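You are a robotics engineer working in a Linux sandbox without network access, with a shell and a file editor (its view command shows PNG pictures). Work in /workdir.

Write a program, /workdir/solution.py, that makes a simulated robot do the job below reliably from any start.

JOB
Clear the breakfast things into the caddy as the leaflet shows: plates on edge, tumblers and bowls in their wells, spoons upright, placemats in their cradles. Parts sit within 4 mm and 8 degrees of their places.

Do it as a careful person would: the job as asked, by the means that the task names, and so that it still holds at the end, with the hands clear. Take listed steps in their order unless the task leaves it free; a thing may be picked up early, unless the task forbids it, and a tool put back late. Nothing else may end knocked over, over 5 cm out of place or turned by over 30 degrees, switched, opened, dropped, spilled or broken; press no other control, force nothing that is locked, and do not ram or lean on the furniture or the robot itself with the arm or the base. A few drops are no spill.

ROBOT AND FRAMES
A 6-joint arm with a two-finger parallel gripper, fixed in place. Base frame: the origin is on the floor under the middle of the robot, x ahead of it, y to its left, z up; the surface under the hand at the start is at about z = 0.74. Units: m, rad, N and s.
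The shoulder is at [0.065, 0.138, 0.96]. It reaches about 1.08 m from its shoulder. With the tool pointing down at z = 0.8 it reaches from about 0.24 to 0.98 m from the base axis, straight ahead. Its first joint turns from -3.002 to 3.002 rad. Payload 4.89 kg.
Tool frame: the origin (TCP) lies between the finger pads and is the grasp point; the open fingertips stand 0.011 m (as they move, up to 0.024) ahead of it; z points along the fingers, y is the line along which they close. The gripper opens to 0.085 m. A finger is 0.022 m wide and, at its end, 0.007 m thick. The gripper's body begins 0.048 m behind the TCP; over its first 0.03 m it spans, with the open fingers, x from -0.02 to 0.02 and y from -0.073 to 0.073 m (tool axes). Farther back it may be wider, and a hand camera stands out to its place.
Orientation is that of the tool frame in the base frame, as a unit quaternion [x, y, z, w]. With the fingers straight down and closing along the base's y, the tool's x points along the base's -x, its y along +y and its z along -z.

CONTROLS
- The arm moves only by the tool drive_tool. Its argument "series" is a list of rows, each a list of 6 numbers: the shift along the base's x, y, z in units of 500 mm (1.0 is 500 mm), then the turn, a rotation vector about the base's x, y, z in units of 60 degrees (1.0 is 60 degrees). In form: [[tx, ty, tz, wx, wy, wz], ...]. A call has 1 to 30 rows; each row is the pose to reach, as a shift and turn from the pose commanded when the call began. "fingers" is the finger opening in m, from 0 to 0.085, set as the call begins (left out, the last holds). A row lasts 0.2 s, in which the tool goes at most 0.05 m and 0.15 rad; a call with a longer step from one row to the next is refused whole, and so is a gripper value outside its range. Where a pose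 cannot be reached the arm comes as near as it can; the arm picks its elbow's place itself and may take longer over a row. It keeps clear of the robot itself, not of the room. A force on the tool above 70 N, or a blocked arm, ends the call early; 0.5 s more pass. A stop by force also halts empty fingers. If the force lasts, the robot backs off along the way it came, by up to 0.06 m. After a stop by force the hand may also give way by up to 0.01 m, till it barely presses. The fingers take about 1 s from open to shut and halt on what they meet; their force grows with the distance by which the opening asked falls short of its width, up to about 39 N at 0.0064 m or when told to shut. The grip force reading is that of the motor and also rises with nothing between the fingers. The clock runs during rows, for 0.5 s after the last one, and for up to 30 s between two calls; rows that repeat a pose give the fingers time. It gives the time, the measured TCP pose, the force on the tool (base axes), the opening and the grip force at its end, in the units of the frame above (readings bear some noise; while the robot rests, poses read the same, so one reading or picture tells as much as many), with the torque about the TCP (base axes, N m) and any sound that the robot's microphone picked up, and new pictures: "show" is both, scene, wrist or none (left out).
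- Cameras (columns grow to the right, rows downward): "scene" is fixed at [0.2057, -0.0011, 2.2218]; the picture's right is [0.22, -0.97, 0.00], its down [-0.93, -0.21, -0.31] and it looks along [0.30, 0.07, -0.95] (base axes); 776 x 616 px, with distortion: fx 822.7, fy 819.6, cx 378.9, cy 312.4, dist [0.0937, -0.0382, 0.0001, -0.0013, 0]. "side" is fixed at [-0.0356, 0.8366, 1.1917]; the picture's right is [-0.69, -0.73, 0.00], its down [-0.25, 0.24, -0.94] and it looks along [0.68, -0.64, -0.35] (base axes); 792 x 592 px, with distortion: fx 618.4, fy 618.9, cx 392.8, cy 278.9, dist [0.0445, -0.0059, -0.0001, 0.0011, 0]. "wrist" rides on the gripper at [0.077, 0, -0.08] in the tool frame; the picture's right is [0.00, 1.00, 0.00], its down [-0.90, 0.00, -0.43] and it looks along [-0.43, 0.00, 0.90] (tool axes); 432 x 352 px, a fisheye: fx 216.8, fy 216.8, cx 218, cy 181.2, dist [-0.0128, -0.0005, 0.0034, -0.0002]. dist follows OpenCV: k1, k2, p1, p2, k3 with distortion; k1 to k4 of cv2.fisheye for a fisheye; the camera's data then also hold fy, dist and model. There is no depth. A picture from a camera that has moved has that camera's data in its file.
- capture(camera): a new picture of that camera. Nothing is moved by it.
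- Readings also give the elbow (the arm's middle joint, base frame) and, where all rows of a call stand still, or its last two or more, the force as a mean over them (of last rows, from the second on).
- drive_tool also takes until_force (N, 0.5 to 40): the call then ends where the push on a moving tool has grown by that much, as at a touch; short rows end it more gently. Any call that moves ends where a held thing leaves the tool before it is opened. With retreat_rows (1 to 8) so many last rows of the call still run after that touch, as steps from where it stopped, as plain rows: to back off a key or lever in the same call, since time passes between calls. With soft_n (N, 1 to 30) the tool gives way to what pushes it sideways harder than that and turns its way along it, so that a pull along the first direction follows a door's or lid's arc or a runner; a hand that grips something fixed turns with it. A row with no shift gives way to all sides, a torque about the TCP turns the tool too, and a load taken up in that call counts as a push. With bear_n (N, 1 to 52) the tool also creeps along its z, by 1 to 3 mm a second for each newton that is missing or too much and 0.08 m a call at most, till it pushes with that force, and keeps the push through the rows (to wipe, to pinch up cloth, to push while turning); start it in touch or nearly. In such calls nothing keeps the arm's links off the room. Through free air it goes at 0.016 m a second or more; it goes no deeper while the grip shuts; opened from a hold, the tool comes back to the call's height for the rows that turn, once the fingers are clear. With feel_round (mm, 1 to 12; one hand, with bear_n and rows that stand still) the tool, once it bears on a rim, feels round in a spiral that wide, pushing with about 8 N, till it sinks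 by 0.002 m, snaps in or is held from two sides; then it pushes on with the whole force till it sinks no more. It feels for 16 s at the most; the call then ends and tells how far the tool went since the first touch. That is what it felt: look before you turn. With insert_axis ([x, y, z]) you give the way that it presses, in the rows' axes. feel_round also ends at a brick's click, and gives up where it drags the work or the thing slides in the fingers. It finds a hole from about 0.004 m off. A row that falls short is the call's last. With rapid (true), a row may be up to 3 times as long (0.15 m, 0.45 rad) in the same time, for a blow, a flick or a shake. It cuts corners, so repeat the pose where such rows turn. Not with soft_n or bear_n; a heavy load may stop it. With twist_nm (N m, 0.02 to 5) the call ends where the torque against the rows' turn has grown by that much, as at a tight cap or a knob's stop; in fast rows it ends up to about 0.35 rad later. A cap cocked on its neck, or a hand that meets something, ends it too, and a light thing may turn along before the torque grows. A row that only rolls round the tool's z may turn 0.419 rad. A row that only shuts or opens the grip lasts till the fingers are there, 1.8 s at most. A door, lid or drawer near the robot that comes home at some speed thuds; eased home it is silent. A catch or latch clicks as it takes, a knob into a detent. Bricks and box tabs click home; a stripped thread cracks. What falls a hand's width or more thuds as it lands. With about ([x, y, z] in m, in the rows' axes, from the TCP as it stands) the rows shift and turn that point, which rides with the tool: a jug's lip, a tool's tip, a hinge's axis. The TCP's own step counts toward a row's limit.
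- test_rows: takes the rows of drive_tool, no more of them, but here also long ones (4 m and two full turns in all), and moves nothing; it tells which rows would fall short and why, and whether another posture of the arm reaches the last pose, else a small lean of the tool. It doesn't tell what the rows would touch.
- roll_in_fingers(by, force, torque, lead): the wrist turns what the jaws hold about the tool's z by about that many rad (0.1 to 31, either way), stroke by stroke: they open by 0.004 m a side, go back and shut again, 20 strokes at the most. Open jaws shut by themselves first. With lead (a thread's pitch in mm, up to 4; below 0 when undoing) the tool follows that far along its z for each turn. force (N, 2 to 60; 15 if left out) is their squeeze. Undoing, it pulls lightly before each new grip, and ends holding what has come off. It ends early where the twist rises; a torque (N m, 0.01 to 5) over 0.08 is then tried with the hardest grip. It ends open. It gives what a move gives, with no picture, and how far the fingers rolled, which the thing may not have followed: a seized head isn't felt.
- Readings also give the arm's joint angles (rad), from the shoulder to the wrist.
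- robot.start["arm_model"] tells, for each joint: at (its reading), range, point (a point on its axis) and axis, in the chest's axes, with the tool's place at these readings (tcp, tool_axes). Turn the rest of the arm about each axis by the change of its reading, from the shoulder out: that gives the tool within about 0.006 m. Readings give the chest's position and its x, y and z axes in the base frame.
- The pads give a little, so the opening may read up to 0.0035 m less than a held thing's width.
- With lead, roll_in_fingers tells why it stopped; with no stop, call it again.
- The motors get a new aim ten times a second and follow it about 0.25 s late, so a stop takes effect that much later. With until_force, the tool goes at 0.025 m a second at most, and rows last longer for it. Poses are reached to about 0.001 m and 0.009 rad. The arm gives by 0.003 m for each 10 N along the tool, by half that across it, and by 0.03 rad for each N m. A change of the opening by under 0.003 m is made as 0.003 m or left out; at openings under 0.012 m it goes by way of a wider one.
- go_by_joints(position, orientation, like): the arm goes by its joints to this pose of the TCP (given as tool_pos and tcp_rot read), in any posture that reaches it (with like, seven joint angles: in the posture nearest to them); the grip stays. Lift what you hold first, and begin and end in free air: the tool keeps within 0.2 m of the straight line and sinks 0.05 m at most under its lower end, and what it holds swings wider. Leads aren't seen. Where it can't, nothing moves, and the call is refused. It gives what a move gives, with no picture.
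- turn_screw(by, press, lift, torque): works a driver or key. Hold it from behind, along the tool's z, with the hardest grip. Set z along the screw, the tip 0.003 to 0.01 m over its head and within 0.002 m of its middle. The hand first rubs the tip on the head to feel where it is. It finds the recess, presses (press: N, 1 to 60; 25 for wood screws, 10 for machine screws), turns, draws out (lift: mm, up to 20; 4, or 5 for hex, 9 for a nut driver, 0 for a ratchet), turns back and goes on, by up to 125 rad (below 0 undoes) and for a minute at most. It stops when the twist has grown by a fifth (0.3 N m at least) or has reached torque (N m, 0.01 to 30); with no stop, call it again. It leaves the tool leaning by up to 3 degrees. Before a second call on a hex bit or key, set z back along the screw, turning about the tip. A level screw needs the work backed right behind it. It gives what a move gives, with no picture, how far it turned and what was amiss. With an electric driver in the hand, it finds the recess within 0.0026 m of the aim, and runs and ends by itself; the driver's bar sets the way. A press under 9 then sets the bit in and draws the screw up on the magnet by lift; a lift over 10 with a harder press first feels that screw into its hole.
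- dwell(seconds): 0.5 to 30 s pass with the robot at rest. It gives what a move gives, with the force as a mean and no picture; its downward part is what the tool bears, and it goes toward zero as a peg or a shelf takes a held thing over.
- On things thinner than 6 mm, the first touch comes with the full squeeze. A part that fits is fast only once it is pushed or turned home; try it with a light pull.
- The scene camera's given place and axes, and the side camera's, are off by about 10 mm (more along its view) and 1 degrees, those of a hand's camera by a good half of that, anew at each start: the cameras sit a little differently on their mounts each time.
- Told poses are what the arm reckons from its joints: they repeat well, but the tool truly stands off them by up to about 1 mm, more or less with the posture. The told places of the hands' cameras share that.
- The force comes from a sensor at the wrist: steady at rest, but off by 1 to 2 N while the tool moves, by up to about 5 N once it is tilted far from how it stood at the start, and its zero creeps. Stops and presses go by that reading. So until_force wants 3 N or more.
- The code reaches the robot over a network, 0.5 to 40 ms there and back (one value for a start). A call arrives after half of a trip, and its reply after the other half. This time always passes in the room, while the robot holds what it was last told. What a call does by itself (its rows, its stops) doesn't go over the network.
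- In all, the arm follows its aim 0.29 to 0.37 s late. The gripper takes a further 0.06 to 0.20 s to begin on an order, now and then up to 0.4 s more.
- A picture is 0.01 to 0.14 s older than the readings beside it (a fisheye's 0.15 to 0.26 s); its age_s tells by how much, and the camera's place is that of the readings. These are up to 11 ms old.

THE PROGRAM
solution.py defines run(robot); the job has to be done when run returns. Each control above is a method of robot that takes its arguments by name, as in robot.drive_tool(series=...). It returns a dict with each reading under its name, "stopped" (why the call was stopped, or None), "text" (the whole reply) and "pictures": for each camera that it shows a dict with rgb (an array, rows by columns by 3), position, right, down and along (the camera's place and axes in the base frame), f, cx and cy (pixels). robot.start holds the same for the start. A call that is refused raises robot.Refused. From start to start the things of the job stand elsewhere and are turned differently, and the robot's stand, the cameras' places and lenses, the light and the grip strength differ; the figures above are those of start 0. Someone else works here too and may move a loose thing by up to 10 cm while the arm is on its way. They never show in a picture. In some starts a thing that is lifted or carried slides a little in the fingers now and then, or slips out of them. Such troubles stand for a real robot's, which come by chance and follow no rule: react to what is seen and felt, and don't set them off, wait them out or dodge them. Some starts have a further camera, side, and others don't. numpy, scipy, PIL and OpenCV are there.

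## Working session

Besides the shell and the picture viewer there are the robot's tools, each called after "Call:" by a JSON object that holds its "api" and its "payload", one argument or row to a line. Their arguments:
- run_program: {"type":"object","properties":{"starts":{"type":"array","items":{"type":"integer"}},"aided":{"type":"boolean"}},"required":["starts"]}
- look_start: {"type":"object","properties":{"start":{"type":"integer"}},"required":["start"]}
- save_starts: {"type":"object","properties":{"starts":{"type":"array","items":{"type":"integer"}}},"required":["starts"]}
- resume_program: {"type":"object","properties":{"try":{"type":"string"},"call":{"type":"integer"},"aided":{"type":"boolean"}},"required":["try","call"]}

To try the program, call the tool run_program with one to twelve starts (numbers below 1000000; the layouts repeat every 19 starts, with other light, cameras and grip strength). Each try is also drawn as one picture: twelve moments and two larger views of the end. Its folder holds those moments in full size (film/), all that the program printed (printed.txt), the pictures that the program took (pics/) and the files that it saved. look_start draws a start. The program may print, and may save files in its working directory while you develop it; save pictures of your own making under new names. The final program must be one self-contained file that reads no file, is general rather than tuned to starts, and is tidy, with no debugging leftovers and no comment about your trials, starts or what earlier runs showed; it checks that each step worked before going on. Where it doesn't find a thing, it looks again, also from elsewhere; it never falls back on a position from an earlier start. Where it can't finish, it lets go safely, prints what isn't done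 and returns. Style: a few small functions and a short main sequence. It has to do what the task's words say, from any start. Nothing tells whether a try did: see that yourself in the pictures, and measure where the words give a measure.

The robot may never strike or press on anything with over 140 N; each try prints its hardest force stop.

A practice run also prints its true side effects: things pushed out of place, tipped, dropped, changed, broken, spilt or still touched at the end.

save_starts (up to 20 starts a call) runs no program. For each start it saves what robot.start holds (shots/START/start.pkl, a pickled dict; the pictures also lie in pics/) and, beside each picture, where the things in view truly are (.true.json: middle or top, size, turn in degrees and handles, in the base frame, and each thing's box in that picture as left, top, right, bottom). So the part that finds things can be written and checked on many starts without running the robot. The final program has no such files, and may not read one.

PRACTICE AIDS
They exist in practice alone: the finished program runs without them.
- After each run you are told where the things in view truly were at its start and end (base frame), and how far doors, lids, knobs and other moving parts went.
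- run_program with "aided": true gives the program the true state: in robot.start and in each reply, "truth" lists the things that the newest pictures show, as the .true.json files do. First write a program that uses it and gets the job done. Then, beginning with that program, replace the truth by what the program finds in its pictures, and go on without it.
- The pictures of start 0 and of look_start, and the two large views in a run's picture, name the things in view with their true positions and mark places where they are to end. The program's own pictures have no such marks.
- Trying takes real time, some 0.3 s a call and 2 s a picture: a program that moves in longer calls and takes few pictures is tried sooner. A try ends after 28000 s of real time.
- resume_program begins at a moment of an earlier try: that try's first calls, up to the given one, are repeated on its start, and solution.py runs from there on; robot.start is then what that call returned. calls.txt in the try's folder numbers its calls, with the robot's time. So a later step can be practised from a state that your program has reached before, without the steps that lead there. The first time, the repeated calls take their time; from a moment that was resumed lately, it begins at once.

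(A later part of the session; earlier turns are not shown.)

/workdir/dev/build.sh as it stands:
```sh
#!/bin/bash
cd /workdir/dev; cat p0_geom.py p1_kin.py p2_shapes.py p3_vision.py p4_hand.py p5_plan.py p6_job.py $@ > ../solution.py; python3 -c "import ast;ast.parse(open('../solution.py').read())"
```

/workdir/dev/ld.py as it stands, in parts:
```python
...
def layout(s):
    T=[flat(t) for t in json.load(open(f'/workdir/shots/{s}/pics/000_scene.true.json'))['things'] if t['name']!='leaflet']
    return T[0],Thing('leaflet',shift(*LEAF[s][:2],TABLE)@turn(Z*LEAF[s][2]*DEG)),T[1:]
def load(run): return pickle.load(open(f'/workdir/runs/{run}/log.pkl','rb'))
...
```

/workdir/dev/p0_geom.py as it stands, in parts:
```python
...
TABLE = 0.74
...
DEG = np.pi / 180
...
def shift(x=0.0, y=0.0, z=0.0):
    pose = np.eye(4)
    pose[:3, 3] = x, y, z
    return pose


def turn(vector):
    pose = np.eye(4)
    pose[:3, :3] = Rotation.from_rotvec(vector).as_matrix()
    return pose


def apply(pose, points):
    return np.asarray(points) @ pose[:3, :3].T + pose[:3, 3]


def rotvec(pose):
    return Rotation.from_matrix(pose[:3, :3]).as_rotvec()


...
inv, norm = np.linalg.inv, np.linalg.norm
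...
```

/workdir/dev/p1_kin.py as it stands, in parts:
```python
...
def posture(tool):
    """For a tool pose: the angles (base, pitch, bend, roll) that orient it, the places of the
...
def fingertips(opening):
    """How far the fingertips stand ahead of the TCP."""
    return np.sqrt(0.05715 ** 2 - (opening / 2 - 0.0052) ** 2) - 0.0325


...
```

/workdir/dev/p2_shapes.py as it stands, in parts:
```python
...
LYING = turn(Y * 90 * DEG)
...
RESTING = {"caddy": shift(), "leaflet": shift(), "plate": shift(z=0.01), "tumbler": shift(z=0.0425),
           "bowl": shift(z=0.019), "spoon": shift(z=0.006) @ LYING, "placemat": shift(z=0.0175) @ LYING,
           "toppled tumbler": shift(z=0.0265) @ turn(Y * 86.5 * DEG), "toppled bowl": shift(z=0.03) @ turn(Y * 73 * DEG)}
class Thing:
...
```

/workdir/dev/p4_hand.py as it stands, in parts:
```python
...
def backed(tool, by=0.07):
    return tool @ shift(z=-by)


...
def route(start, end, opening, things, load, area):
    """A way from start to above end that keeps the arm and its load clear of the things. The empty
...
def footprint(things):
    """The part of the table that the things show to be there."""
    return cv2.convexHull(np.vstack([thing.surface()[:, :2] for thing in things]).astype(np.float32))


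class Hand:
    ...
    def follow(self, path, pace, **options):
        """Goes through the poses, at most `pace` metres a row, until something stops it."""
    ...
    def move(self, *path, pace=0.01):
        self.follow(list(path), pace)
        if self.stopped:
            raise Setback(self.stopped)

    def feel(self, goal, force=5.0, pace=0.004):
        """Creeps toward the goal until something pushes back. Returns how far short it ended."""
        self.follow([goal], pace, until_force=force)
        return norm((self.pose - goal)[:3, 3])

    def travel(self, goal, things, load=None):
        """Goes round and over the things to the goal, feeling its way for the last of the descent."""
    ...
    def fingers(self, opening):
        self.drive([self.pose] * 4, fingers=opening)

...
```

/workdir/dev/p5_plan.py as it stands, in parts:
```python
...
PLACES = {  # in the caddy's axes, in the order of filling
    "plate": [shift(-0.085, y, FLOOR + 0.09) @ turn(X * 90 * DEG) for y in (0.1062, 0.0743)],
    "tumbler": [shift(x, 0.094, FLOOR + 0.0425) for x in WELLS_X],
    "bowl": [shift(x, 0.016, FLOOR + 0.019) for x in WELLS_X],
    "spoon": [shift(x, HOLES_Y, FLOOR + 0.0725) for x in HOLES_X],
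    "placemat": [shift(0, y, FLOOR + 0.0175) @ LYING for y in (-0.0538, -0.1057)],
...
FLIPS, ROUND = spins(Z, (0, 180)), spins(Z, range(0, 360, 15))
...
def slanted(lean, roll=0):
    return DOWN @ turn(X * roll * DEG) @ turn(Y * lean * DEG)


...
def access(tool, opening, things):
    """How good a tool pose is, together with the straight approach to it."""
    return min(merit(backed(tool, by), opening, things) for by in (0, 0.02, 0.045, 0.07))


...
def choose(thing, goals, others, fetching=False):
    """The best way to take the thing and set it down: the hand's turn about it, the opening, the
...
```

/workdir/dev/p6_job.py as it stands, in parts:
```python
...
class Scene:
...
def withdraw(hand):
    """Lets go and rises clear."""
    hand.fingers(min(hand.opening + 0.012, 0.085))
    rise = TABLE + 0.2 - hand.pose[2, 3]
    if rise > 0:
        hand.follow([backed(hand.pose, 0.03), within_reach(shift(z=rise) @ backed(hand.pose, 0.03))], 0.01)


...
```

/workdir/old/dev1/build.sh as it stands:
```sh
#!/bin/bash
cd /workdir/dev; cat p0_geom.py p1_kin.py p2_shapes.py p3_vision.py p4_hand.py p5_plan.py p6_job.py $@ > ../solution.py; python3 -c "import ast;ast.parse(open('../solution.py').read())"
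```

```bash
cd /workdir/dev; cat > e4.py <<'E'


def run(robot):
    np.set_printoptions(precision=1, suppress=True)
    hand = Hand(robot)
    KIND={'clearing caddy':'caddy','breakfast plate':'plate','steel curry bowl':'bowl','steel tumbler':'tumbler','breakfast spoon':'spoon','rolled placemat':'placemat'}
    def flat(t): return Thing(KIND[t['name']],shift(*t['centre'][:2],TABLE)@turn(Z*t['yaw']*DEG)@RESTING[KIND[t['name']]])
    things=[flat(t) for t in robot.capture(camera='scene')['truth'] if t['name'] in KIND]
    hand.area=footprint(things); sp=min((t for t in things if t.kind=='spoon'),key=lambda t:norm(t.pose[:2,3]-(.78,.23))); oth=[t for t in things if t is not sp]
    def see():
        T=[t for t in robot.capture(camera='wrist')['truth'] if 'spoon' in t['name']]
        return flat(min(T,key=lambda t:norm(t['centre']-sp.pose[:3,3])))
    home=sp.pose.copy(); print(home)
    tips=[(x, y, fingertips(0.02)) for x in (-0.011, 0.011) for y in (-0.017, 0.017)]
    for lean,roll,skew in [(40,15,25),(20,15,25),(30,15,25),(40,10,25),(30,10,35),(40,5,35),(40,0,45),(30,5,45),(20,10,45),(40,15,0),(20,15,0),(0,15,0),(0,20,0)]:
      for dz in (0,.0012):
        opts=[]
        for sl,sr,flip in product((1,-1),(1,-1),FLIPS):
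          for ss in (1,-1):
            tool = slanted(lean*sl, roll*sr) @ shift(0.011 * np.clip(lean*sl / 30, -1, 1), 0, -fingertips(0.02)) @ flip
            tool = backed(tool, (-0.0055 - apply(tool, tips)[:, 2].min()) / -tool[2, 2])
            base=sp.pose@shift(z=-.02)
            T=base@turn(X*skew*ss*DEG)@inv(LYING)@tool
            side=abs(T[:3,2]@sp.pose[:3,1])
            a=access(T,0.02+0.0005*skew,oth)
            if a>0: opts.append((round(side,2)-0.01*norm(rotvec(sp.pose@turn(X*skew*ss*DEG)@inv(home))),a,T))
        if not opts: print(lean,roll,skew,'no access'); continue
        T=shift(z=dz)@max(opts,key=lambda o:o[:2])[2]
        try:
            hand.fingers(.02+.0005*skew); hand.travel(backed(T),things); short=hand.feel(T,6); e=(hand.pose-T)[:3,3]
            hand.fingers(0); w=hand.opening; hand.follow([shift(z=.012)@hand.pose],.006); w2=hand.opening
            hand.follow([T],.004); hand.fingers(.03); hand.move(backed(T)); new=see()
            print(lean,roll,skew,'dz',dz,'short %.1f'%(short*1000),1000*e,'w %.1f %.1f'%(w*1000,w2*1000),'turned %.0f moved'%(norm(rotvec(new.pose@inv(sp.pose)))/DEG),1000*(new.pose-sp.pose)[:2,3]); sp.pose=new.pose
        except Setback as s: print(lean,roll,skew,s); withdraw(hand)
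E
./build.sh e4.py
```

```text
(no output)
```

Call:
{"api": "run_program", "payload": {
  "starts": [9],
  "aided": true
}}

```text
start 9: the program ran to its end; ended at 611 s after 266 calls; force stops 1, the hardest at 70 N; side effects: none; picture: runs/016_start9/film.png
truly, at the start (base frame, m): clearing caddy middle [0.52, -0.022, 0.784], turned -87.0 degrees; breakfast plate middle [0.457, 0.274, 0.75], turned -90.0 degrees; steel curry bowl middle [0.608, 0.231, 0.759], turned -92.0 degrees; steel tumbler middle [0.458, 0.515, 0.782], turned -30.0 degrees; breakfast spoon middle [0.782, 0.23, 0.746], turned 105.0 degrees; rolled placemat middle [0.562, 0.406, 0.757], turned 1.0 degrees; breakfast plate middle [0.442, -0.337, 0.75], turned 173.0 degrees; steel curry bowl middle [0.634, -0.298, 0.759], turned -89.0 degrees; steel tumbler middle [0.521, -0.569, 0.782], turned -9.0 degrees; breakfast spoon middle [0.715, -0.343, 0.746], turned -82.0 degrees; rolled placemat middle [0.533, -0.49, 0.757], turned -2.0 degrees; leaflet middle [0.862, -0.247, 0.873], turned -91.0 degrees
truly, at the end (base frame, m): clearing caddy middle [0.52, -0.022, 0.784], turned -87.0 degrees; breakfast plate middle [0.457, 0.274, 0.75], turned -90.0 degrees; steel curry bowl middle [0.608, 0.231, 0.759], turned -92.0 degrees; steel tumbler middle [0.458, 0.515, 0.782], turned -30.0 degrees; breakfast spoon middle [0.847, 0.256, 0.746], turned 109.0 degrees; rolled placemat middle [0.562, 0.406, 0.757], turned 1.0 degrees; breakfast plate middle [0.442, -0.337, 0.75], turned 173.0 degrees; steel curry bowl middle [0.634, -0.298, 0.759], turned -89.0 degrees; steel tumbler middle [0.521, -0.569, 0.782], turned -9.0 degrees; breakfast spoon middle [0.715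, -0.343, 0.746], turned -82.0 degrees; rolled placemat middle [0.533, -0.49, 0.757], turned -2.0 degrees
[[-0.  -1.  -0.3  0.8]
 [ 0.  -0.3  1.   0.2]
 [-1.   0.   0.   0.7]
 [ 0.   0.   0.   1. ]]
40 15 25 dz 0 short 0.6 [0.3 0.3 0.4] w 0.0 0.0 turned 1 moved [4. 0.]
40 15 25 dz 0.0012 short 0.4 [ 0.2 -0.3 -0. ] w 0.0 0.0 turned 2 moved [2. 1.]
20 15 25 dz 0 short 0.4 [ 0.1 -0.3  0.2] w 0.0 0.0 turned 3 moved [7. 0.]
20 15 25 dz 0.0012 short 0.4 [-0.3  0.1 -0.1] w 0.0 0.0 turned 2 moved [1. 0.]
30 15 25 dz 0 short 0.7 [ 0.2 -0.4  0.5] w 0.0 0.0 turned 5 moved [1. 0.]
30 15 25 dz 0.0012 short 0.4 [0.3 0.2 0. ] w 0.0 0.0 turned 4 moved [4. 2.]
40 10 25 dz 0 short 1.1 [-0.4  0.7 -0.7] w 11.3 10.3 turned 19 moved [9. 0.]
40 10 25 dz 0.0012 short 0.6 [-0.3  0.3 -0.5] w 0.0 0.0 turned 15 moved [-1.  2.]
30 10 35 dz 0 short 0.6 [ 0.6 -0.2  0.2] w 0.0 0.0 turned 19 moved [-5.  0.]
30 10 35 dz 0.0012 short 0.7 [0.1 0.7 0.3] w 0.0 0.0 turned 5 moved [6. 1.]
40 5 35 dz 0 short 0.8 [-0.3 -0.6  0.5] w 11.3 10.3 turned 28 moved [11.  1.]
40 5 35 dz 0.0012 short 0.5 [ 0.   0.3 -0.4] w 10.3 0.0 turned 28 moved [-4.  0.]
40 0 45 dz 0 short 0.3 [0.1 0.1 0.3] w 12.5 12.0 turned 37 moved [14.  2.]
40 0 45 dz 0.0012 short 0.5 [-0.3 -0.4 -0.1] w 0.0 0.0 turned 25 moved [-6.  2.]
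30 5 45 dz 0 short 0.6 [0.3 0.5 0.2] w 0.0 0.0 turned 13 moved [-3.  3.]
30 5 45 dz 0.0012 short 0.5 [-0.4 -0.  -0.4] w 0.0 0.0 turned 19 moved [9. 1.]
20 10 45 dz 0 short 0.8 [-0.6 -0.5  0.3] w 0.0 0.0 turned 6 moved [1. 3.]
20 10 45 dz 0.0012 short 0.7 [-0.5  0.1  0.5] w 0.0 0.0 turned 3 moved [0. 3.]
40 15 0 dz 0 short 0.8 [-0.7  0.3  0.1] w 11.3 11.3 turned 0 moved [ 1. -1.]
40 15 0 dz 0.0012 short 0.2 [0.1 0.1 0.1] w 0.0 0.0 turned 0 moved [3. 1.]
20 15 0 dz 0 short 0.4 [-0.2 -0.1  0.4] w 10.1 9.6 turned 1 moved [1. 0.]
20 15 0 dz 0.0012 short 0.4 [ 0.3 -0.3 -0.1] w 0.0 0.0 turned 1 moved [2. 0.]
0 15 0 dz 0 short 0.7 [-0.6 -0.3 -0.1] w 9.6 9.6 turned 0 moved [2. 1.]
0 15 0 dz 0.0012 short 1.0 [ 0.4 -0.3 -0.9] w 9.6 9.6 turned 0 moved [3. 2.]
0 20 0 dz 0 short 0.2 [ 0.1 -0.1  0. ] w 0.0 0.0 turned 0 moved [2. 1.]
0 20 0 dz 0.0012 short 0.4 [-0.2 -0.1 -0.3] w 0.0 0.0 turned 0 moved [1. 1.]
```

```bash
cd /workdir/dev; python3 - <<'E'
s=open('e4.py').read()
s=s.replace("[(40,15,25),(20,15,25),(30,15,25),(40,10,25),(30,10,35),(40,5,35),(40,0,45),(30,5,45),(20,10,45),(40,15,0),(20,15,0),(0,15,0),(0,20,0)]","[(0,18,0),(0,22,0),(0,26,0),(20,18,0),(20,22,0),(0,20,15),(20,15,25),(40,15,25),(40,10,25),(40,5,35),(40,0,45)]").replace("(0,.0012)","(-.0015,-.003,-.0045)")
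s=s.replace("T=shift(z=dz)@max(opts,key=lambda o:o[:2])[2]","T0=max(opts,key=lambda o:o[:2])[2]; T=shift(z=dz)@T0")
s=s.replace("short=hand.feel(T,6); e=(hand.pose-T)[:3,3]","short=hand.feel(T0,6); hand.move(T,pace=.001); e=np.array(robot.dwell(seconds=.5)['force'])/1000")
s=s.replace("hand.fingers(0); w=hand.opening;","hand.fingers(0); w=hand.opening; f=robot.dwell(seconds=.5)['force']; hand.stopped and print(hand.stopped);")
s=s.replace("hand.follow([T],.004)","hand.follow([shift(z=.002)@T0],.004)").replace("'turned %.0f moved'","f,'turned %.0f moved'")
open('e4.py','w').write(s)
E
./build.sh e4.py
```

```text
(no output)
```

Call:
{"api": "run_program", "payload": {
  "starts": [9],
  "aided": true
}}

```text
start 9: the program ran to its end; ended at 867 s after 440 calls; force stops 0; side effects: none; picture: runs/017_start9/film.png
truly, at the start (base frame, m): clearing caddy middle [0.52, -0.022, 0.784], turned -87.0 degrees; breakfast plate middle [0.457, 0.274, 0.75], turned -90.0 degrees; steel curry bowl middle [0.608, 0.231, 0.759], turned -92.0 degrees; steel tumbler middle [0.458, 0.515, 0.782], turned -30.0 degrees; breakfast spoon middle [0.782, 0.23, 0.746], turned 105.0 degrees; rolled placemat middle [0.562, 0.406, 0.757], turned 1.0 degrees; breakfast plate middle [0.442, -0.337, 0.75], turned 173.0 degrees; steel curry bowl middle [0.634, -0.298, 0.759], turned -89.0 degrees; steel tumbler middle [0.521, -0.569, 0.782], turned -9.0 degrees; breakfast spoon middle [0.715, -0.343, 0.746], turned -82.0 degrees; rolled placemat middle [0.533, -0.49, 0.757], turned -2.0 degrees; leaflet middle [0.862, -0.247, 0.873], turned -91.0 degrees
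truly, at the end (base frame, m): clearing caddy middle [0.52, -0.022, 0.784], turned -87.0 degrees; breakfast plate middle [0.457, 0.274, 0.75], turned -90.0 degrees; steel curry bowl middle [0.608, 0.231, 0.759], turned -92.0 degrees; steel tumbler middle [0.458, 0.515, 0.782], turned -30.0 degrees; breakfast spoon middle [0.831, 0.231, 0.746], turned 83.0 degrees; rolled placemat middle [0.562, 0.406, 0.757], turned 1.0 degrees; breakfast plate middle [0.442, -0.337, 0.75], turned 173.0 degrees; steel curry bowl middle [0.634, -0.298, 0.759], turned -89.0 degrees; steel tumbler middle [0.521, -0.569, 0.782], turned -9.0 degrees; breakfast spoon middle [0.715, -0.343, 0.746], turned -82.0 degrees; rolled placemat middle [0.533, -0.49, 0.757], turned -2.0 degrees; leaflet middle [0.862, -0.247, 0.873], turned -91.0 degrees
.0045 short 0.6 [-0.3 -0.8  4.5] w 10.3 10.3 [1.6, -0.5, 3.1] turned 1 moved [-1.  0.]
20 18 0 dz -0.0015 short 0.6 [-0.5 -0.7  0.2] w 11.3 11.3 [-0.1, -0.4, 0.1] turned 2 moved [ 0. -1.]
20 18 0 dz -0.003 short 0.8 [-0.7 -0.8  3.1] w 11.3 11.3 [-0.4, -0.6, 0.4] turned 4 moved [-1. -1.]
20 18 0 dz -0.0045 short 0.8 [-2.8 -1.6  4.7] w 11.5 11.5 [-0.3, -0.9, 3.1] turned 1 moved [-3. -2.]
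20 22 0 dz -0.0015 short 0.7 [-0.1 -0.3  0.5] w 9.6 9.6 [-0.3, -0.2, 2.1] turned 0 moved [-1.  0.]
20 22 0 dz -0.003 short 0.7 [-0.1 -0.4  0.6] w 11.5 11.5 [-0.3, -0.5, 0.2] turned 0 moved [2. 0.]
20 22 0 dz -0.0045 short 0.8 [-0.8 -1.   4.2] w 11.5 11.5 [-1.1, -0.6, 1.7] turned 2 moved [4. 2.]
0 20 15 dz -0.0015 short 0.9 [ 0.8 -1.   1. ] w 0.0 0.0 [-0.5, -0.3, 7.0] turned 14 moved [4. 1.]
0 20 15 dz -0.003 short 0.3 [-0.2 -0.7  4.1] w 10.3 10.3 [0.7, 0.3, 5.4] turned 15 moved [-3. -1.]
0 20 15 dz -0.0045 short 0.4 [-0.6  1.   4.7] w 10.8 10.8 [1.5, -0.9, 5.3] turned 13 moved [4. 2.]
20 15 25 dz -0.0015 short 0.5 [ 1.4 -1.2  1.5] w 10.3 10.3 [0.4, -0.8, 5.2] turned 22 moved [-5. -2.]
20 15 25 dz -0.003 short 0.7 [ 0.1 -1.6  3.7] w 11.3 10.8 [0.2, -0.8, 4.5] turned 22 moved [9. 4.]
20 15 25 dz -0.0045 short 1.2 [-1.  -1.2  7.4] w 11.5 11.3 [0.2, -0.5, 6.6] turned 24 moved [-3. -4.]
40 15 25 dz -0.0015 short 1.0 [-1.4  0.7  3.8] w 12.0 10.3 [-1.0, -1.7, 3.0] turned 19 moved [7. 5.]
40 15 25 dz -0.003 short 0.8 [0.1 0.7 5.1] w 11.3 10.3 [-0.8, -1.4, 7.8] turned 19 moved [9. 2.]
40 15 25 dz -0.0045 short 0.5 [ 0.3 -2.1  8.2] w 11.5 10.8 [2.2, -0.4, 7.5] turned 20 moved [-4. -1.]
40 10 25 dz -0.0015 short 0.5 [-0.7 -0.5  0.8] w 11.5 10.8 [-1.3, -0.6, 5.2] turned 18 moved [8. 1.]
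40 10 25 dz -0.003 short 0.7 [ 2.6 -1.1  3.2] w 12.5 12.0 [0.5, -0.8, 4.5] turned 20 moved [-5. -2.]
40 10 25 dz -0.0045 short 0.6 [-1.7 -0.2  7.7] w 12.5 12.0 [-2.9, -1.7, 8.9] turned 20 moved [11.  3.]
40 5 35 dz -0.0015 short 0.4 [ 1.7 -0.9  0.1] w 12.5 12.0 [2.1, -1.0, 3.3] turned 32 moved [-9. -4.]
40 5 35 dz -0.003 short 0.3 [-1.1 -0.4  3.4] w 12.0 11.5 [-2.0, -1.8, 6.2] turned 33 moved [11.  2.]
40 5 35 dz -0.0045 short 0.6 [ 1.3 -1.3  3.9] w 12.5 11.5 [1.7, -0.8, 6.0] turned 35 moved [-14.  -7.]
40 0 45 dz -0.0015 short 0.5 [-0.9 -0.8  0.4] w 12.5 12.0 [-1.0, -0.5, 6.5] turned 41 moved [16.  5.]
40 0 45 dz -0.003 short 0.2 [ 2.  -0.7  0.1] w 12.5 12.0 [1.1, -1.0, 7.9] turned 41 moved [-11.  -4.]
40 0 45 dz -0.0045 short 0.5 [-1.  -0.2  4.7] w 12.5 12.0 [-1.3, -1.3, 6.8] turned 44 moved [19.  3.]
```

```bash
cd /workdir/dev; sed -n 5,15p ../runs/017_start9/printed.txt; cat > t21.py <<'E'
exec(open('/workdir/dev/ld.py').read())
np.set_printoptions(precision=3)
tips=[(x, y, fingertips(0.02)) for x in (-0.011, 0.011) for y in (-0.017, 0.017)]
for lay in (3,13,4):
    caddy,leaf,things=layout(lay); sp=max([t for t in things if t.kind=='spoon'],key=lambda t:norm(t.pose[:2,3]))
    oth=[t for t in things if t is not sp]+[caddy,leaf]; print(lay,sp.pose[:3,3])
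    for at in (-0.02,-0.002):
      for roll in (10,15,18,22):
        o=[]
        for lean,sg,flip,skew in product((0,-20,20,-40,40,-52,52),(1,-1),FLIPS,(0,-15,15,-25,25)):
            tool = slanted(lean, roll*sg) @ shift(0.011 * np.clip(lean / 30, -1, 1), 0, -fingertips(0.02)) @ flip
            tool = backed(tool, (-0.0055 - apply(tool, tips)[:, 2].min()) / -tool[2, 2])
            T=sp.pose@shift(z=at)@turn(X*skew*DEG)@inv(LYING)@tool
            a=access(T,0.02+0.0005*abs(skew),oth)
            if a>0: o.append((abs(skew),lean,round(a*1000),round(posture(T)[2]*1000)))
        print(' at',at,'roll',roll,sorted(set(o))[:9])
E
python3 t21.py
```

```text
0 18 0 dz -0.0015 short 0.3 [ 0.6 -0.6  0.5] w 11.3 11.3 [0.2, -0.3, 0.1] turned 0 moved [3. 0.]
0 18 0 dz -0.003 short 0.6 [-0.1 -0.5  3.2] w 11.3 11.3 [0.2, -0.3, 0.4] turned 0 moved [-4. -1.]
0 18 0 dz -0.0045 short 0.2 [-0.1 -0.2  5.1] w 11.3 11.3 [-0.3, -1.7, 3.6] turned 0 moved [4. 1.]
0 22 0 dz -0.0015 short 0.4 [ 0.2 -0.5  0.6] w 0.0 0.0 [0.1, -0.7, 7.0] turned 1 moved [-1.  0.]
0 22 0 dz -0.003 short 0.2 [ 0.7 -0.7  2.6] w 11.3 11.3 [0.1, -0.4, 0.9] turned 0 moved [2. 0.]
0 22 0 dz -0.0045 short 0.9 [-0.3 -0.5  4.7] w 11.5 11.5 [0.7, 0.2, 2.4] turned 0 moved [0. 0.]
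0 26 0 dz -0.0015 short 0.3 [ 0.1 -0.6  0.5] w 0.0 0.0 [0.2, -0.8, 5.6] turned 0 moved [2. 0.]
0 26 0 dz -0.003 short 0.3 [ 0.2 -0.6  2.6] w 10.1 10.1 [-0.2, -0.9, 1.7] turned 1 moved [-1.  0.]
0 26 0 dz -0.0045 short 0.6 [-0.3 -0.8  4.5] w 10.3 10.3 [1.6, -0.5, 3.1] turned 1 moved [-1.  0.]
20 18 0 dz -0.0015 short 0.6 [-0.5 -0.7  0.2] w 11.3 11.3 [-0.1, -0.4, 0.1] turned 2 moved [ 0. -1.]
20 18 0 dz -0.003 short 0.8 [-0.7 -0.8  3.1] w 11.3 11.3 [-0.4, -0.6, 0.4] turned 4 moved [-1. -1.]
3 [1.023 0.259 0.746]
 at -0.02 roll 10 []
 at -0.02 roll 15 [(25, -20, 5, 4), (25, 40, 5, 11)]
 at -0.02 roll 18 []
 at -0.02 roll 22 [(0, 20, 14, 2), (15, 0, 12, 7), (25, 0, 17, 1), (25, 0, 21, 1)]
 at -0.002 roll 10 []
 at -0.002 roll 15 [(25, -20, 16, 5), (25, 20, 7, 3), (25, 40, 5, 9)]
 at -0.002 roll 18 [(15, -20, 5, 8), (15, 20, 13, 5), (25, -20, 14, 16)]
 at -0.002 roll 22 [(0, 0, 9, 10), (0, 20, 21, 1), (15, 0, 22, 7), (15, 20, 11, 19), (25, -20, 11, 29), (25, 0, 10, 1), (25, 0, 21, 1)]
13 [0.95  0.364 0.746]
 at -0.02 roll 10 [(0, 20, 12, 3), (0, 20, 13, 3), (15, 20, 16, 19), (15, 20, 21, 19), (25, -52, 9, 2), (25, -40, 14, 8), (25, -20, 22, 6), (25, 20, 14, 27)]
 at -0.02 roll 15 [(0, 0, 22, 13), (0, 0, 23, 13), (0, 20, 11, 22), (15, -20, 23, 14), (15, 0, 12, 7), (15, 0, 16, 14), (15, 0, 21, 7), (15, 20, 12, 37), (15, 20, 16, 37)]
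 at -0.02 roll 18 [(0, -20, 21, 2), (0, 0, 24, 25), (0, 0, 25, 25), (0, 20, 8, 33), (15, -40, 10, 8), (15, -20, 24, 26), (15, -20, 25, 26), (15, 0, 10, 19), (15, 0, 15, 27)]
 at -0.02 roll 22 [(0, -20, 15, 18), (0, -20, 16, 18), (0, 0, 21, 41), (0, 0, 26, 41), (15, -52, 9, 1), (15, -20, 25, 41), (15, 0, 7, 33), (15, 0, 13, 42), (15, 0, 23, 33)]
 at -0.002 roll 10 [(15, 20, 12, 22), (25, -40, 19, 14), (25, -20, 11, 11), (25, 20, 9, 30), (25, 20, 14, 30)]
 at -0.002 roll 15 [(0, 0, 16, 17), (15, -40, 5, 4), (15, -40, 12, 4), (15, -20, 18, 19), (15, 0, 15, 11), (15, 0, 22, 11), (15, 20, 11, 39), (25, -40, 14, 31), (25, -20, 10, 31)]
 at -0.002 roll 18 [(0, -20, 22, 7), (0, 0, 16, 29), (0, 0, 17, 29), (15, -40, 5, 15), (15, -40, 7, 15), (15, -20, 18, 31), (15, 0, 13, 23), (15, 0, 24, 23), (15, 20, 8, 50)]
 at -0.002 roll 22 [(0, -20, 24, 23), (0, 0, 15, 45), (15, -52, 5, 8), (15, -20, 17, 46), (15, 0, 9, 37), (15, 0, 25, 37), (25, 0, 25, 29)]
4 [0.955 0.448 0.746]
 at -0.02 roll 10 [(0, -40, 15, 47), (0, -40, 21, 1), (0, -20, 22, 12), (0, -20, 23, 12), (15, -40, 11, 31), (15, -40, 22, 31), (15, -40, 24, 24), (15, -20, 14, 15), (15, -20, 21, 2)]
 at -0.02 roll 15 [(0, -20, 24, 26), (0, -20, 25, 26), (15, -40, 17, 23), (15, -40, 20, 37), (15, -40, 23, 23), (15, -20, 8, 25), (15, -20, 23, 20), (15, -20, 24, 20), (15, -20, 24, 25)]
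 at -0.02 roll 18 [(0, -20, 25, 33), (0, -20, 26, 33), (15, -40, 14, 45), (15, -40, 20, 18), (15, -40, 23, 18), (15, -20, 25, 29), (15, -20, 25, 30), (25, -40, 14, 37), (25, -40, 24, 27)]
 at -0.02 roll 22 [(0, -20, 21, 43), (0, -20, 26, 43), (15, -40, 19, 11), (15, -40, 22, 11), (15, -20, 26, 36), (15, -20, 27, 42), (15, 0, 22, 7), (25, -40, 12, 33), (25, -40, 16, 38)]
 at -0.002 roll 10 [(0, -40, 13, 35), (0, -40, 14, 35), (15, -40, 17, 19), (15, -40, 19, 19), (15, -40, 22, 12), (15, -20, 17, 2), (15, -20, 21, 2), (25, -40, 12, 34), (25, -20, 6, 1)]
 at -0.002 roll 15 [(0, -20, 22, 13), (0, -20, 23, 13), (15, -40, 17, 26), (15, -40, 19, 11), (15, -40, 20, 11), (15, -20, 12, 11), (15, -20, 22, 7), (15, -20, 22, 11), (25, -40, 12, 29)]
 at -0.002 roll 18 [(0, -20, 23, 20), (0, -20, 24, 20), (15, -40, 12, 33), (15, -40, 18, 7), (15, -40, 20, 7), (15, -20, 8, 16), (15, -20, 23, 16), (15, -20, 23, 17), (25, -40, 11, 26)]
 at -0.002 roll 22 [(0, -20, 25, 30), (15, -40, 18, 0), (15, -40, 20, 0), (15, -20, 24, 23), (15, -20, 25, 29), (25, -40, 9, 21), (25, -40, 13, 27), (25, -20, 7, 13), (25, -20, 22, 13)]
```

```bash
cd /workdir/dev; cat > e5.py <<'E'


def run(robot):
    import pickle
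    np.set_printoptions(precision=2, suppress=True, linewidth=150)
    hand = Hand(robot)
    K=[Thing(k,np.array(p)) for k,p in KNOWN]; area=np.array(AREA,np.float32)
    sc=Scene(K[0],K[1]); t=Thing('tumbler',np.array(TP)); load=Thing('tumbler',inv(hand.pose)@t.pose)
    t.pose=shift(z=-.011)@t.pose
    plan=choose(t,[K[0].pose@PLACES['tumbler'][1]@s for s in ROUND],K); spin,op,grip,goal=plan
    print(t.pose@spin@grip,hand.pose,sep='\n')
    p=route(hand.pose,shift(z=.036)@goal@grip,.056,K,Thing('tumbler',inv(grip)),area)
    for q in p[::2]: print(q[:3,3],posture(q)[0],'%.3f'%posture(q)[2])
    rows=[[*(pose - hand.pose)[:3, 3] / 0.5, *rotvec(pose @ inv(hand.pose)) / (60 * DEG)] for pose in p]
    r=robot.test_rows(series=rows); print({k:v for k,v in r.items() if k!='pictures'})
    print(robot.start['text'][-500:])
E
python3 - <<'E'
exec(open('/workdir/dev/ld.py').read())
log=load('015_start57'); caddy,leaf,things=layout(0); area=footprint(things+[caddy,leaf])
K=[(k,p.round(4).tolist()) for k,p in log[146]['known']]
tp=[p for k,p in log[145]['known'] if k=='tumbler' and p[2,2]<.5][0]
open('/workdir/dev/e5d.py','w').write('\nKNOWN=%r\nAREA=%r\nTP=%r\n'%(K,area.tolist(),(shift(z=.011)@tp).tolist()))
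E
./build.sh e5.py e5d.py
```

```text
(no output)
```

Call:
{"api": "resume_program", "payload": {
  "try": "015_start57",
  "call": 617
}}

```text
start 57: the program ran to its end; ended at 1565 s after 1 calls; force stops 0; side effects: cl tumbler0 is still touched; picture: runs/018_start57/film.png
truly, at the start (base frame, m): clearing caddy middle [0.636, 0.168, 0.784], turned 175.0 degrees; breakfast plate middle [0.582, 0.428, 0.75], turned -86.0 degrees; steel curry bowl middle [0.924, 0.411, 0.759], turned 92.0 degrees; steel tumbler middle [0.727, 0.485, 0.782], turned -95.0 degrees; breakfast spoon middle [0.838, 0.447, 0.746], turned 76.0 degrees; rolled placemat middle [0.709, 0.597, 0.757], turned -6.0 degrees; breakfast plate middle [0.551, -0.155, 0.75], turned -119.0 degrees; steel curry bowl middle [0.734, -0.141, 0.759], turned -106.0 degrees; steel tumbler middle [0.816, -0.04, 0.782], turned -40.0 degrees; breakfast spoon middle [0.836, -0.219, 0.746], turned -101.0 degrees; rolled placemat middle [0.628, -0.357, 0.757], turned 10.0 degrees
truly, at the end (base frame, m): clearing caddy middle [0.637, 0.168, 0.784], turned 175.0 degrees; breakfast plate middle [0.715, 0.083, 0.841], turned -179.0 degrees; steel curry bowl middle [0.578, 0.159, 0.771], turned 66.0 degrees; steel tumbler middle [0.596, 0.278, 0.788], turned -19.0 degrees; breakfast spoon middle [0.682, 0.157, 0.824], turned -85.0 degrees; rolled placemat middle [0.712, 0.599, 0.757], turned -7.0 degrees; breakfast plate middle [0.71, 0.052, 0.841], turned -176.0 degrees; steel curry bowl middle [0.501, 0.164, 0.771], turned -134.0 degrees; steel tumbler middle [0.574, 0.079, 0.794], turned -34.0 degrees; breakfast spoon middle [0.762, 0.149, 0.824], turned -84.0 degrees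; rolled placemat middle [0.628, -0.357, 0.757], turned 10.0 degrees
[[ 0.24 -0.97 -0.1   0.6 ]
 [-0.32  0.02 -0.95  0.31]
 [ 0.92  0.26 -0.31  0.78]
 [ 0.    0.    0.    1.  ]]
[[ 0.23 -0.97 -0.1   0.6 ]
 [-0.32  0.02 -0.95  0.31]
 [ 0.92  0.25 -0.31  0.79]
 [ 0.    0.    0.    1.  ]]
[0.6  0.31 0.79] [ 0.6   1.1  -0.82  0.62] 0.082
[0.57 0.3  0.81] [ 0.62  1.06 -0.89  0.68] 0.128
[0.55 0.29 0.81] [ 0.65  1.   -0.96  0.75] 0.119
[0.53 0.28 0.82] [ 0.67  0.92 -1.03  0.84] 0.098
[0.51 0.27 0.83] [ 0.69  0.81 -1.1   0.97] 0.077
[0.49 0.25 0.83] [ 0.7   0.65 -1.17  1.15] 0.057
[0.48 0.23 0.83] [ 0.7   0.41 -1.23  1.41] 0.040
[0.47 0.21 0.84] [ 0.69  0.05 -1.26  1.79] 0.031
[0.47 0.19 0.86] [ 0.6  -0.2  -0.99  2.02] 0.110
[0.47 0.17 0.87] [ 0.42 -0.28 -0.64  2.18] 0.129
[0.47 0.14 0.88] [ 0.19 -0.23 -0.3   2.35] 0.137
[0.48 0.11 0.88] [-0.03 -0.04 -0.03  2.54] 0.122
[0.49 0.09 0.88] [-0.17  0.24  0.11  2.72] 0.070
{'stopped': None, 'text': "would fall short: row 13, 14, 15, 16, 17, 18, 19, 20, 21, 22, 23, 24, 25 (row 13: the arm would meet the robot's body; short by 0.007 m and 0.035 rad; another posture of the arm reaches the last pose)", 'would fall short': "row 13, 14, 15, 16, 17, 18, 19, 20, 21, 22, 23, 24, 25 (row 13: the arm would meet the robot's body; short by 0.007 m and 0.035 rad; another posture of the arm reaches the last pose)"}
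time_s: 1564.0
tool_pos: [0.5967, 0.3124, 0.7896]
tcp_rot: [0.617, -0.523, 0.332, 0.485]
force: [1.4, -3.9, 1.0]
wrist_torque: [0.49, -0.07, -0.23]
width: 0.0563
grasp_force: 23.0
joint angles: [0.595, 1.115, 0.0, 0.97, 0.981, 2.386, -0.618]
elbow: [0.3718, 0.2198, 1.1471]
joints allow a turn about the tool's z of: [3.665, -2.443]
chest position: [-0.0001, -0.0002, 0.9599]
chest axes: [[1.0, 0.0, 0.0], [0.0, 1.0, 0.0], [0.0, 0.0, 1.0]]
```

```bash
cd /workdir/dev; sed -n 612,634p ../runs/015_start57/trace.txt | cut -c1-180; python3 - <<'E'
exec(open('/workdir/dev/ld.py').read())
np.set_printoptions(precision=3)
log=load('015_start57')
for i in range(212,222): print(i,log[i]['by'],log[i]['tool_pos'],[(t['name'][-7:],t['centre'],t['tilt']) for t in log[i]['truth'] if 'tumbler' in t['name'] or 'mat' in t['name']])
E
```

```text
    [call 911] stopped in row 9: the force on the tool changed by as much as was aske F=[-0.7, -2.1, 0.8] w=0.0347
  feel short 33.5 deliver
Looking again: the placemat did not go in
    [pic 211 call 922 tour]
    [pic 212 call 924 tour]
    [pic 213 call 926 tour]
    [pic 214 call 928 tour]
  fit update plate n1 share 0.00 sight 0.00 moved [ 0. -0.  0.] 0.0deg err [-0.   0.2 -0.8]
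  fit update plate n1 share 0.00 sight 0.00 moved [ 0. -0. -0.] 0.0deg err [-1.9 -0.2 -0.8]
  cand placemat 0.83(0.78 s4.0 [ 0.631 -0.355  0.757] t89) 0.83(0.78 s4.0 [ 0.631 -0.355  0.757] t89) 0.83(0.78 s4.0 [ 0.631 -0.355  0.757] t89) 0.72(0.77 s4.0 [ 0.632 -0.355  0.75
== placemat from [ 0.631 -0.355  0.757] to [0.647 0.273 0.769] opening 0.055  t=2382 cpu=382
    [pic 215 call 933 grasp]
  fit grasp placemat n1 share 0.85 sight 0.93 moved [0.6 0.2 0. ] 0.1deg err [-0.9  0.2 -0.5]
    [pic 216 call 938 check_grip]
  fit check_grip placemat n1 share 0.77 sight 0.60 moved [-1.4 -0.1  0.4] 0.3deg err [ 0.1  0.3 -0.8]
    [pic 217 call 942 check_grip]
  fit check_grip placemat n1 share 0.67 sight 0.65 moved [0.3 0.1 4.4] 8.0deg err [-0.7 -0.1 -1.5]
    [call 944] stopped in row 9: the force on the tool changed by as much as was aske F=[-0.5, -2.0, 2.1] w=0.0347
  feel short 33.6 deliver
Looking again: the placemat did not go in
    [pic 218 call 954 tour]
    [pic 219 call 956 tour]
    [pic 220 call 958 tour]
212 tour [0.6444, -0.3181, 0.9994] [('tumbler', [0.607, 0.3, 0.777], 86), ('lacemat', [0.642, 0.221, 0.77], 15), ('tumbler', [0.767, -0.169, 0.766], 86), ('lacemat', [0.631, -0.355, 0.757], 15)]
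213 tour [0.5306, -0.2994, 0.9724] [('tumbler', [0.607, 0.3, 0.777], 86), ('lacemat', [0.642, 0.221, 0.77], 15), ('tumbler', [0.767, -0.169, 0.766], 86), ('lacemat', [0.631, -0.355, 0.757], 15)]
214 tour [0.6184, -0.3916, 0.9988] [('tumbler', [0.607, 0.3, 0.777], 86), ('lacemat', [0.642, 0.221, 0.77], 15), ('tumbler', [0.767, -0.169, 0.766], 86), ('lacemat', [0.631, -0.355, 0.757], 15)]
215 grasp [0.6507, -0.3523, 0.8399] [('tumbler', [0.607, 0.3, 0.777], 86), ('lacemat', [0.642, 0.221, 0.77], 15), ('tumbler', [0.767, -0.169, 0.766], 86), ('lacemat', [0.631, -0.355, 0.757], 15)]
216 check_grip [0.652, -0.352, 0.7807] [('tumbler', [0.607, 0.3, 0.777], 86), ('lacemat', [0.642, 0.221, 0.77], 15), ('tumbler', [0.767, -0.169, 0.766], 86), ('lacemat', [0.631, -0.355, 0.768], 15)]
217 check_grip [0.6687, 0.2708, 0.8211] [('tumbler', [0.617, 0.31, 0.777], 86), ('lacemat', [0.642, 0.221, 0.77], 15), ('tumbler', [0.767, -0.169, 0.766], 86), ('lacemat', [0.647, 0.273, 0.812], 18)]
218 tour [0.6691, 0.19, 0.9986] [('tumbler', [0.617, 0.316, 0.775], 99), ('lacemat', [0.642, 0.221, 0.77], 15), ('tumbler', [0.767, -0.169, 0.766], 86), ('lacemat', [0.632, -0.356, 0.757], 15)]
219 tour [0.6213, 0.2025, 0.9991] [('tumbler', [0.617, 0.316, 0.775], 99), ('lacemat', [0.642, 0.221, 0.77], 15), ('tumbler', [0.767, -0.169, 0.766], 86), ('lacemat', [0.632, -0.356, 0.757], 15)]
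220 tour [0.5277, 0.1397, 0.9723] [('tumbler', [0.617, 0.316, 0.775], 99), ('lacemat', [0.642, 0.221, 0.77], 15), ('tumbler', [0.767, -0.169, 0.766], 86), ('lacemat', [0.632, -0.356, 0.757], 15)]
221 tour [0.654, 0.1328, 0.9995] [('tumbler', [0.617, 0.316, 0.775], 99), ('lacemat', [0.642, 0.221, 0.77], 15), ('tumbler', [0.767, -0.169, 0.766], 86), ('lacemat', [0.632, -0.356, 0.757], 15)]
```

```bash
cd /workdir/dev; python3 - <<'E'
exec(open('/workdir/dev/ld.py').read())
np.set_printoptions(precision=3)
log=load('015_start57'); last=None
for i in range(165,213):
    s=[(t['centre'],t['tilt']) for t in log[i]['truth'] if 'tumbler' in t['name'] and t['centre'][1]<.2]
    if s and s!=last: print(i,log[i]['n'],log[i]['by'],log[i]['tool_pos'],s,[ (k,p[:3,3]) for k,p in log[i]['known'] if k=='tumbler']); last=s
E
grep -n "" ../runs/015_start57/trace.txt | sed -n '545,585p' | cut -c1-170 | grep -v "tour\]"
```

```text
165 710 tour [0.6234, 0.3088, 0.9994] [([0.574, 0.079, 0.794], 0)] [('tumbler', array([0.575, 0.079, 0.794]))]
186 803 tour [0.6661, -0.363, 0.9992] [([0.573, 0.081, 0.794], 0)] [('tumbler', array([0.574, 0.079, 0.794])), ('tumbler', array([0.596, 0.282, 0.776]))]
197 856 tour [0.6669, -0.3609, 0.9992] [([0.569, 0.014, 0.786], 122)] [('tumbler', array([0.574, 0.079, 0.794])), ('tumbler', array([0.596, 0.282, 0.776]))]
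204 889 tour [0.6683, -0.3621, 0.9995] [([0.624, -0.028, 0.765], 86)] [('tumbler', array([0.574, 0.079, 0.794])), ('tumbler', array([0.596, 0.282, 0.776]))]
210 909 check_grip [0.6677, 0.2719, 0.822] [([0.623, -0.027, 0.766], 86)] [('tumbler', array([0.574, 0.079, 0.794])), ('tumbler', array([0.596, 0.282, 0.776]))]
211 922 tour [0.6692, -0.3616, 0.9989] [([0.767, -0.169, 0.766], 86)] [('tumbler', array([0.574, 0.079, 0.794])), ('tumbler', array([0.596, 0.282, 0.776]))]
545:  fit check_grip placemat n1 share 0.73 sight 0.65 moved [-1.1 -0.   0.6] 0.4deg err [ 0.  -0.7 -0.7]
546:    [pic 185 call 790 check_grip]
547:  fit check_grip placemat n1 share 0.59 sight 0.65 moved [-0.5 -0.1  0.3] 0.3deg err [ 0.6 -0.6 -0.6]
548:    [call 792] stopped in row 16: the force on the tool changed by as much as was ask F=[-0.9, -1.8, 0.9] w=0.0347
549:  feel short 25.1 deliver
550:Looking again: the placemat did not go in
555:  fit update plate n1 share 0.00 sight 0.00 moved [0. 0. 0.] 0.0deg err [-0.   0.2 -0.8]
556:  fit update plate n1 share 0.00 sight 0.00 moved [ 0. -0. -0.] 0.0deg err [-1.9 -0.2 -0.8]
557:  cand placemat 0.83(0.78 s4.0 [ 0.629 -0.356  0.757] t89) 0.83(0.78 s4.0 [ 0.629 -0.356  0.757] t89) 0.83(0.78 s4.0 [ 0.628 -0.356  0.757] t89) 0.73(0.78 s4.0 [ 0.62
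558:== placemat from [0.712 0.6   0.757] to [0.643 0.222 0.769] opening 0.055  t=2064 cpu=337
559:    [pic 190 call 815 grasp]
560:  fit grasp placemat n1 share 0.88 sight 0.89 moved [-0.3 -0.3  0. ] 0.1deg err [ 1.  -0.7 -0.5]
561:    [pic 191 call 820 check_grip]
562:  fit check_grip placemat n1 share 0.82 sight 0.67 moved [ 1.2 -0.1 -0. ] 0.4deg err [ 0.1 -0.4 -0.6]
563:    [pic 192 call 823 check_grip]
564:  fit check_grip placemat n1 share 0.65 sight 0.67 moved [0.  0.1 0. ] 0.2deg err [ 0.3 -0.3 -0.6]
565:    [call 826] stopped in row 3: the force on the tool changed by as much as was aske F=[-1.5, -1.7, 1.9] w=0.0347
566:  feel short 2.5 deliver
567:    [pic 193 call 829 transfer]
568:  fit transfer placemat n1 share 0.74 sight 0.78 moved [ 0.8 -0.2  0. ] 0.1deg err [-1.4 -0.4 -0.3]
569:  misfit 0.33 [-0.8  0.2  0. ]
570:== placemat from [ 0.629 -0.356  0.757] to [0.647 0.273 0.769] opening 0.055  t=2119 cpu=340
571:    [pic 194 call 834 grasp]
572:  fit grasp placemat n1 share 0.87 sight 0.92 moved [0.8 0.2 0. ] 0.0deg err [-1.5  0.2 -0.5]
573:    [pic 195 call 839 check_grip]
574:  fit check_grip placemat n1 share 0.80 sight 0.59 moved [-0.4  0.   0.9] 0.1deg err [-0.8 -0.5 -1.1]
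575:    [pic 196 call 843 check_grip]
576:  fit check_grip placemat n1 share 0.75 sight 0.57 moved [0.1 0.3 4.7] 7.3deg err [-0.5  0.1 -1.5]
577:    [call 845] stopped in row 9: the force on the tool changed by as much as was aske F=[-1.2, -1.7, 1.8] w=0.0347
578:  feel short 33.9 deliver
579:Looking again: the placemat did not go in
584:  fit update plate n1 share 0.00 sight 0.00 moved [0. 0. 0.] 0.0deg err [-0.   0.2 -0.8]
585:  fit update plate n1 share 0.00 sight 0.00 moved [ 0.  0. -0.] 0.0deg err [-1.9 -0.2 -0.8]
```

```bash
cd /workdir/dev; grep -B6 -A8 "pic 31 " ../runs/011_start30/trace.txt | cut -c1-170; grep -B5 -A6 "pic 101 " ../runs/011_start4/trace.txt | cut -c1-170; cat t12.py; python3 t12.py 2>&1 | tail -30
```

```text
== tumbler from [0.6   0.369 0.782] to [0.4   0.143 0.794] opening 0.078  t=219 cpu=23
    [pic 29 call 96 grasp]
  fit grasp tumbler n1 share 0.93 sight 1.00 moved [ 1.3  0.  -0. ] 0.8deg err [-0.8 -0.1 -0.5]
  fit check bowl n1 share 1.00 sight 1.00 moved [-1.1 -0.1 -0. ] 0.1deg err [ 1.7 -1.1 -0. ]
    [pic 30 call 101 check_grip]
  fit check_grip tumbler n1 share 0.99 sight 0.56 moved [ 0.9 -0.4 -0. ] 0.3deg err [-1.5  0.1  0.2]
    [pic 31 call 103 check_grip]
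  fit check_grip tumbler n1 share 0.03 sight 0.52 moved [ 0.4 -1.5  0.9] 1.0deg err [-3.5  8.2 15. ]
  fit check caddy n1 share 0.72 sight 0.55 moved [ 0.8 -0.4 -0. ] 0.1deg err [-0.3  0.1  0. ]
    [call 105] stopped in row 21: the force on the tool changed by as much as was ask F=[0.0, 0.2, -1.0] w=0.0552
  feel short 3.3 deliver
    [pic 32 call 108 transfer]
  fit transfer tumbler n1 share 0.97 sight 1.00 moved [ 0.   0.9 -0. ] 0.0deg err [-0.6  0.2 -0.3]
  misfit 0.21 [ 0.9  0.  -0. ]
== tumbler from [ 0.634 -0.302  0.783] to [0.402 0.222 0.794] opening 0.078  t=255 cpu=25
== placemat from [ 0.71  -0.311  0.758] to [0.605 0.182 0.769] opening 0.055  t=934 cpu=67
    [pic 99 call 417 grasp]
  fit grasp placemat n1 share 0.86 sight 0.93 moved [-1.1  0.4  0. ] 0.0deg err [-0.6 -1.1 -0.5]
    [pic 100 call 422 check_grip]
  fit check_grip placemat n1 share 0.85 sight 0.68 moved [-0.8  0.8 -0.1] 0.1deg err [ 0.3 -1.  -1.5]
    [pic 101 call 425 check_grip]
  fit check_grip placemat n1 share 0.42 sight 0.63 moved [ 0.6 -4.3 -0.8] 1.0deg err [  0.4   7.1 -11.9]
    [call 427] stopped in row 15: the force on the tool changed by as much as was ask F=[-1.3, -4.1, 0.1] w=0.0328
  feel short 18.8 deliver
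    [pic 102 call 429 check_grip]
  fit check_grip placemat n1 share 0.42 sight 0.60 moved [-0.3 -0.6 -0.3] 1.0deg err [  1.    7.4 -14.2]
    [call 431] stopped in row 6: the force on the tool changed by as much as was aske F=[-0.9, -1.9, -2.3] w=0.0325
exec(open('/workdir/dev/ld.py').read())
import sys
for d in sorted(glob.glob('/workdir/runs/0*')):
    if not os.path.exists(d+'/trace.txt') or not os.path.exists(d+'/log.pkl') or (len(sys.argv)>1 and not os.path.basename(d).startswith(sys.argv[1])): continue
    L=open(d+'/trace.txt').read().split('\n'); log=None; cur=''
    for i,l in enumerate(L):
        if l.startswith('=='): cur=l; i0=i
        if l.startswith('Looking') and ('left the tool' in l or 'slipped' in l):
            log=log or load(os.path.basename(d))
            p=next((int(re.search(r'pic (\d+)',x).group(1)) for x in L[i:] if '[pic' in x),None)
            kind=cur.split()[1]; o=np.array(re.search(r'from \[(.*?)\]',cur).group(1).split(),float)
            tr=[t for t in (log[p]['truth'] or []) if KIND[t['name']]==kind]
            t=min(tr,key=lambda t:norm(t['centre']-o)) if tr else None
            print(os.path.basename(d),kind,l[15:34],'pics before',sum('check_grip]' in x for x in L[i0:i]),(np.round((t['centre']-o)*1000),t.get('tilt')) if t else '')
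011_start28 plate the plate has slipp pics before 0 (array([-4., -2.,  0.]), 0)
011_start28 spoon stopped in row 23:  pics before 1 (array([-201.,   37.,    0.]), 163)
011_start30 spoon stopped in row 24:  pics before 1 (array([-156.,  136.,    5.]), 8)
011_start4 plate stopped in row 26:  pics before 1 (array([ 259., -175.,   66.]), 21)
011_start4 placemat stopped in row 22:  pics before 1 (array([-126., -310.,    0.]), 15)
011_start4 placemat stopped in row 3: t pics before 6 (array([-53., 499.,  12.]), 15)
012_start22 spoon stopped in row 3: t pics before 0 (array([-2.,  1.,  0.]), 18)
012_start25 bowl stopped in row 6: t pics before 1 (array([-23.,   6.,   0.]), 0)
012_start51 spoon stopped in row 5: t pics before 1 (array([-30., -22.,   0.]), 18)
014_start45 tumbler stopped in row 13:  pics before 1 (array([-122.,  123.,   -1.]), 0)
014_start45 placemat stopped in row 4: t pics before 1 (array([32., -2.,  0.]), 19)
015_start57 tumbler stopped in row 9: t pics before 2 (array([-132., -211.,   -6.]), 86)
015_start57 bowl stopped in row 9: t pics before 1 (array([-104.,   23.,    0.]), 0)
```

```bash
cd /workdir/dev; cat > e6.py <<'E'


def run(robot):
    np.set_printoptions(precision=3, suppress=True, linewidth=150)
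    hand = Hand(robot)
    K=[Thing(k,np.array(p)) for k,p in KNOWN]; area=np.array(AREA,np.float32)
    load=Thing('tumbler',inv(hand.pose)@shift(.727,.485,.793))
    p=route(hand.pose,np.array(END),.057,K,load,area)
    def see():
        t=min(robot.capture(camera='wrist')['truth'],key=lambda t:norm(t['centre']-hand.pose[:3,3]))
        print(hand.pose[:3,3],t['name'],1000*apply(inv(hand.pose),t['centre']),t['tilt'],hand.opening)
    see()
    hand.move(*[shift(z=UP*min(i/3,1))@q for i,q in enumerate(p)],pace=.02); see()
E
python3 - <<'E'
exec(open('/workdir/dev/ld.py').read())
log=load('015_start57'); caddy,leaf,things=layout(0); area=footprint(things+[caddy,leaf])
K=[(k,p.round(4).tolist()) for k,p in log[29]['known']]
open('/workdir/dev/e5d.py','w').write('\nKNOWN=%r\nAREA=%r\nEND=%r\nUP=0.03\n'%(K,area.tolist(),tool(log[30]).tolist()))
E
./build.sh e6.py e5d.py
```

```text
(no output)
```

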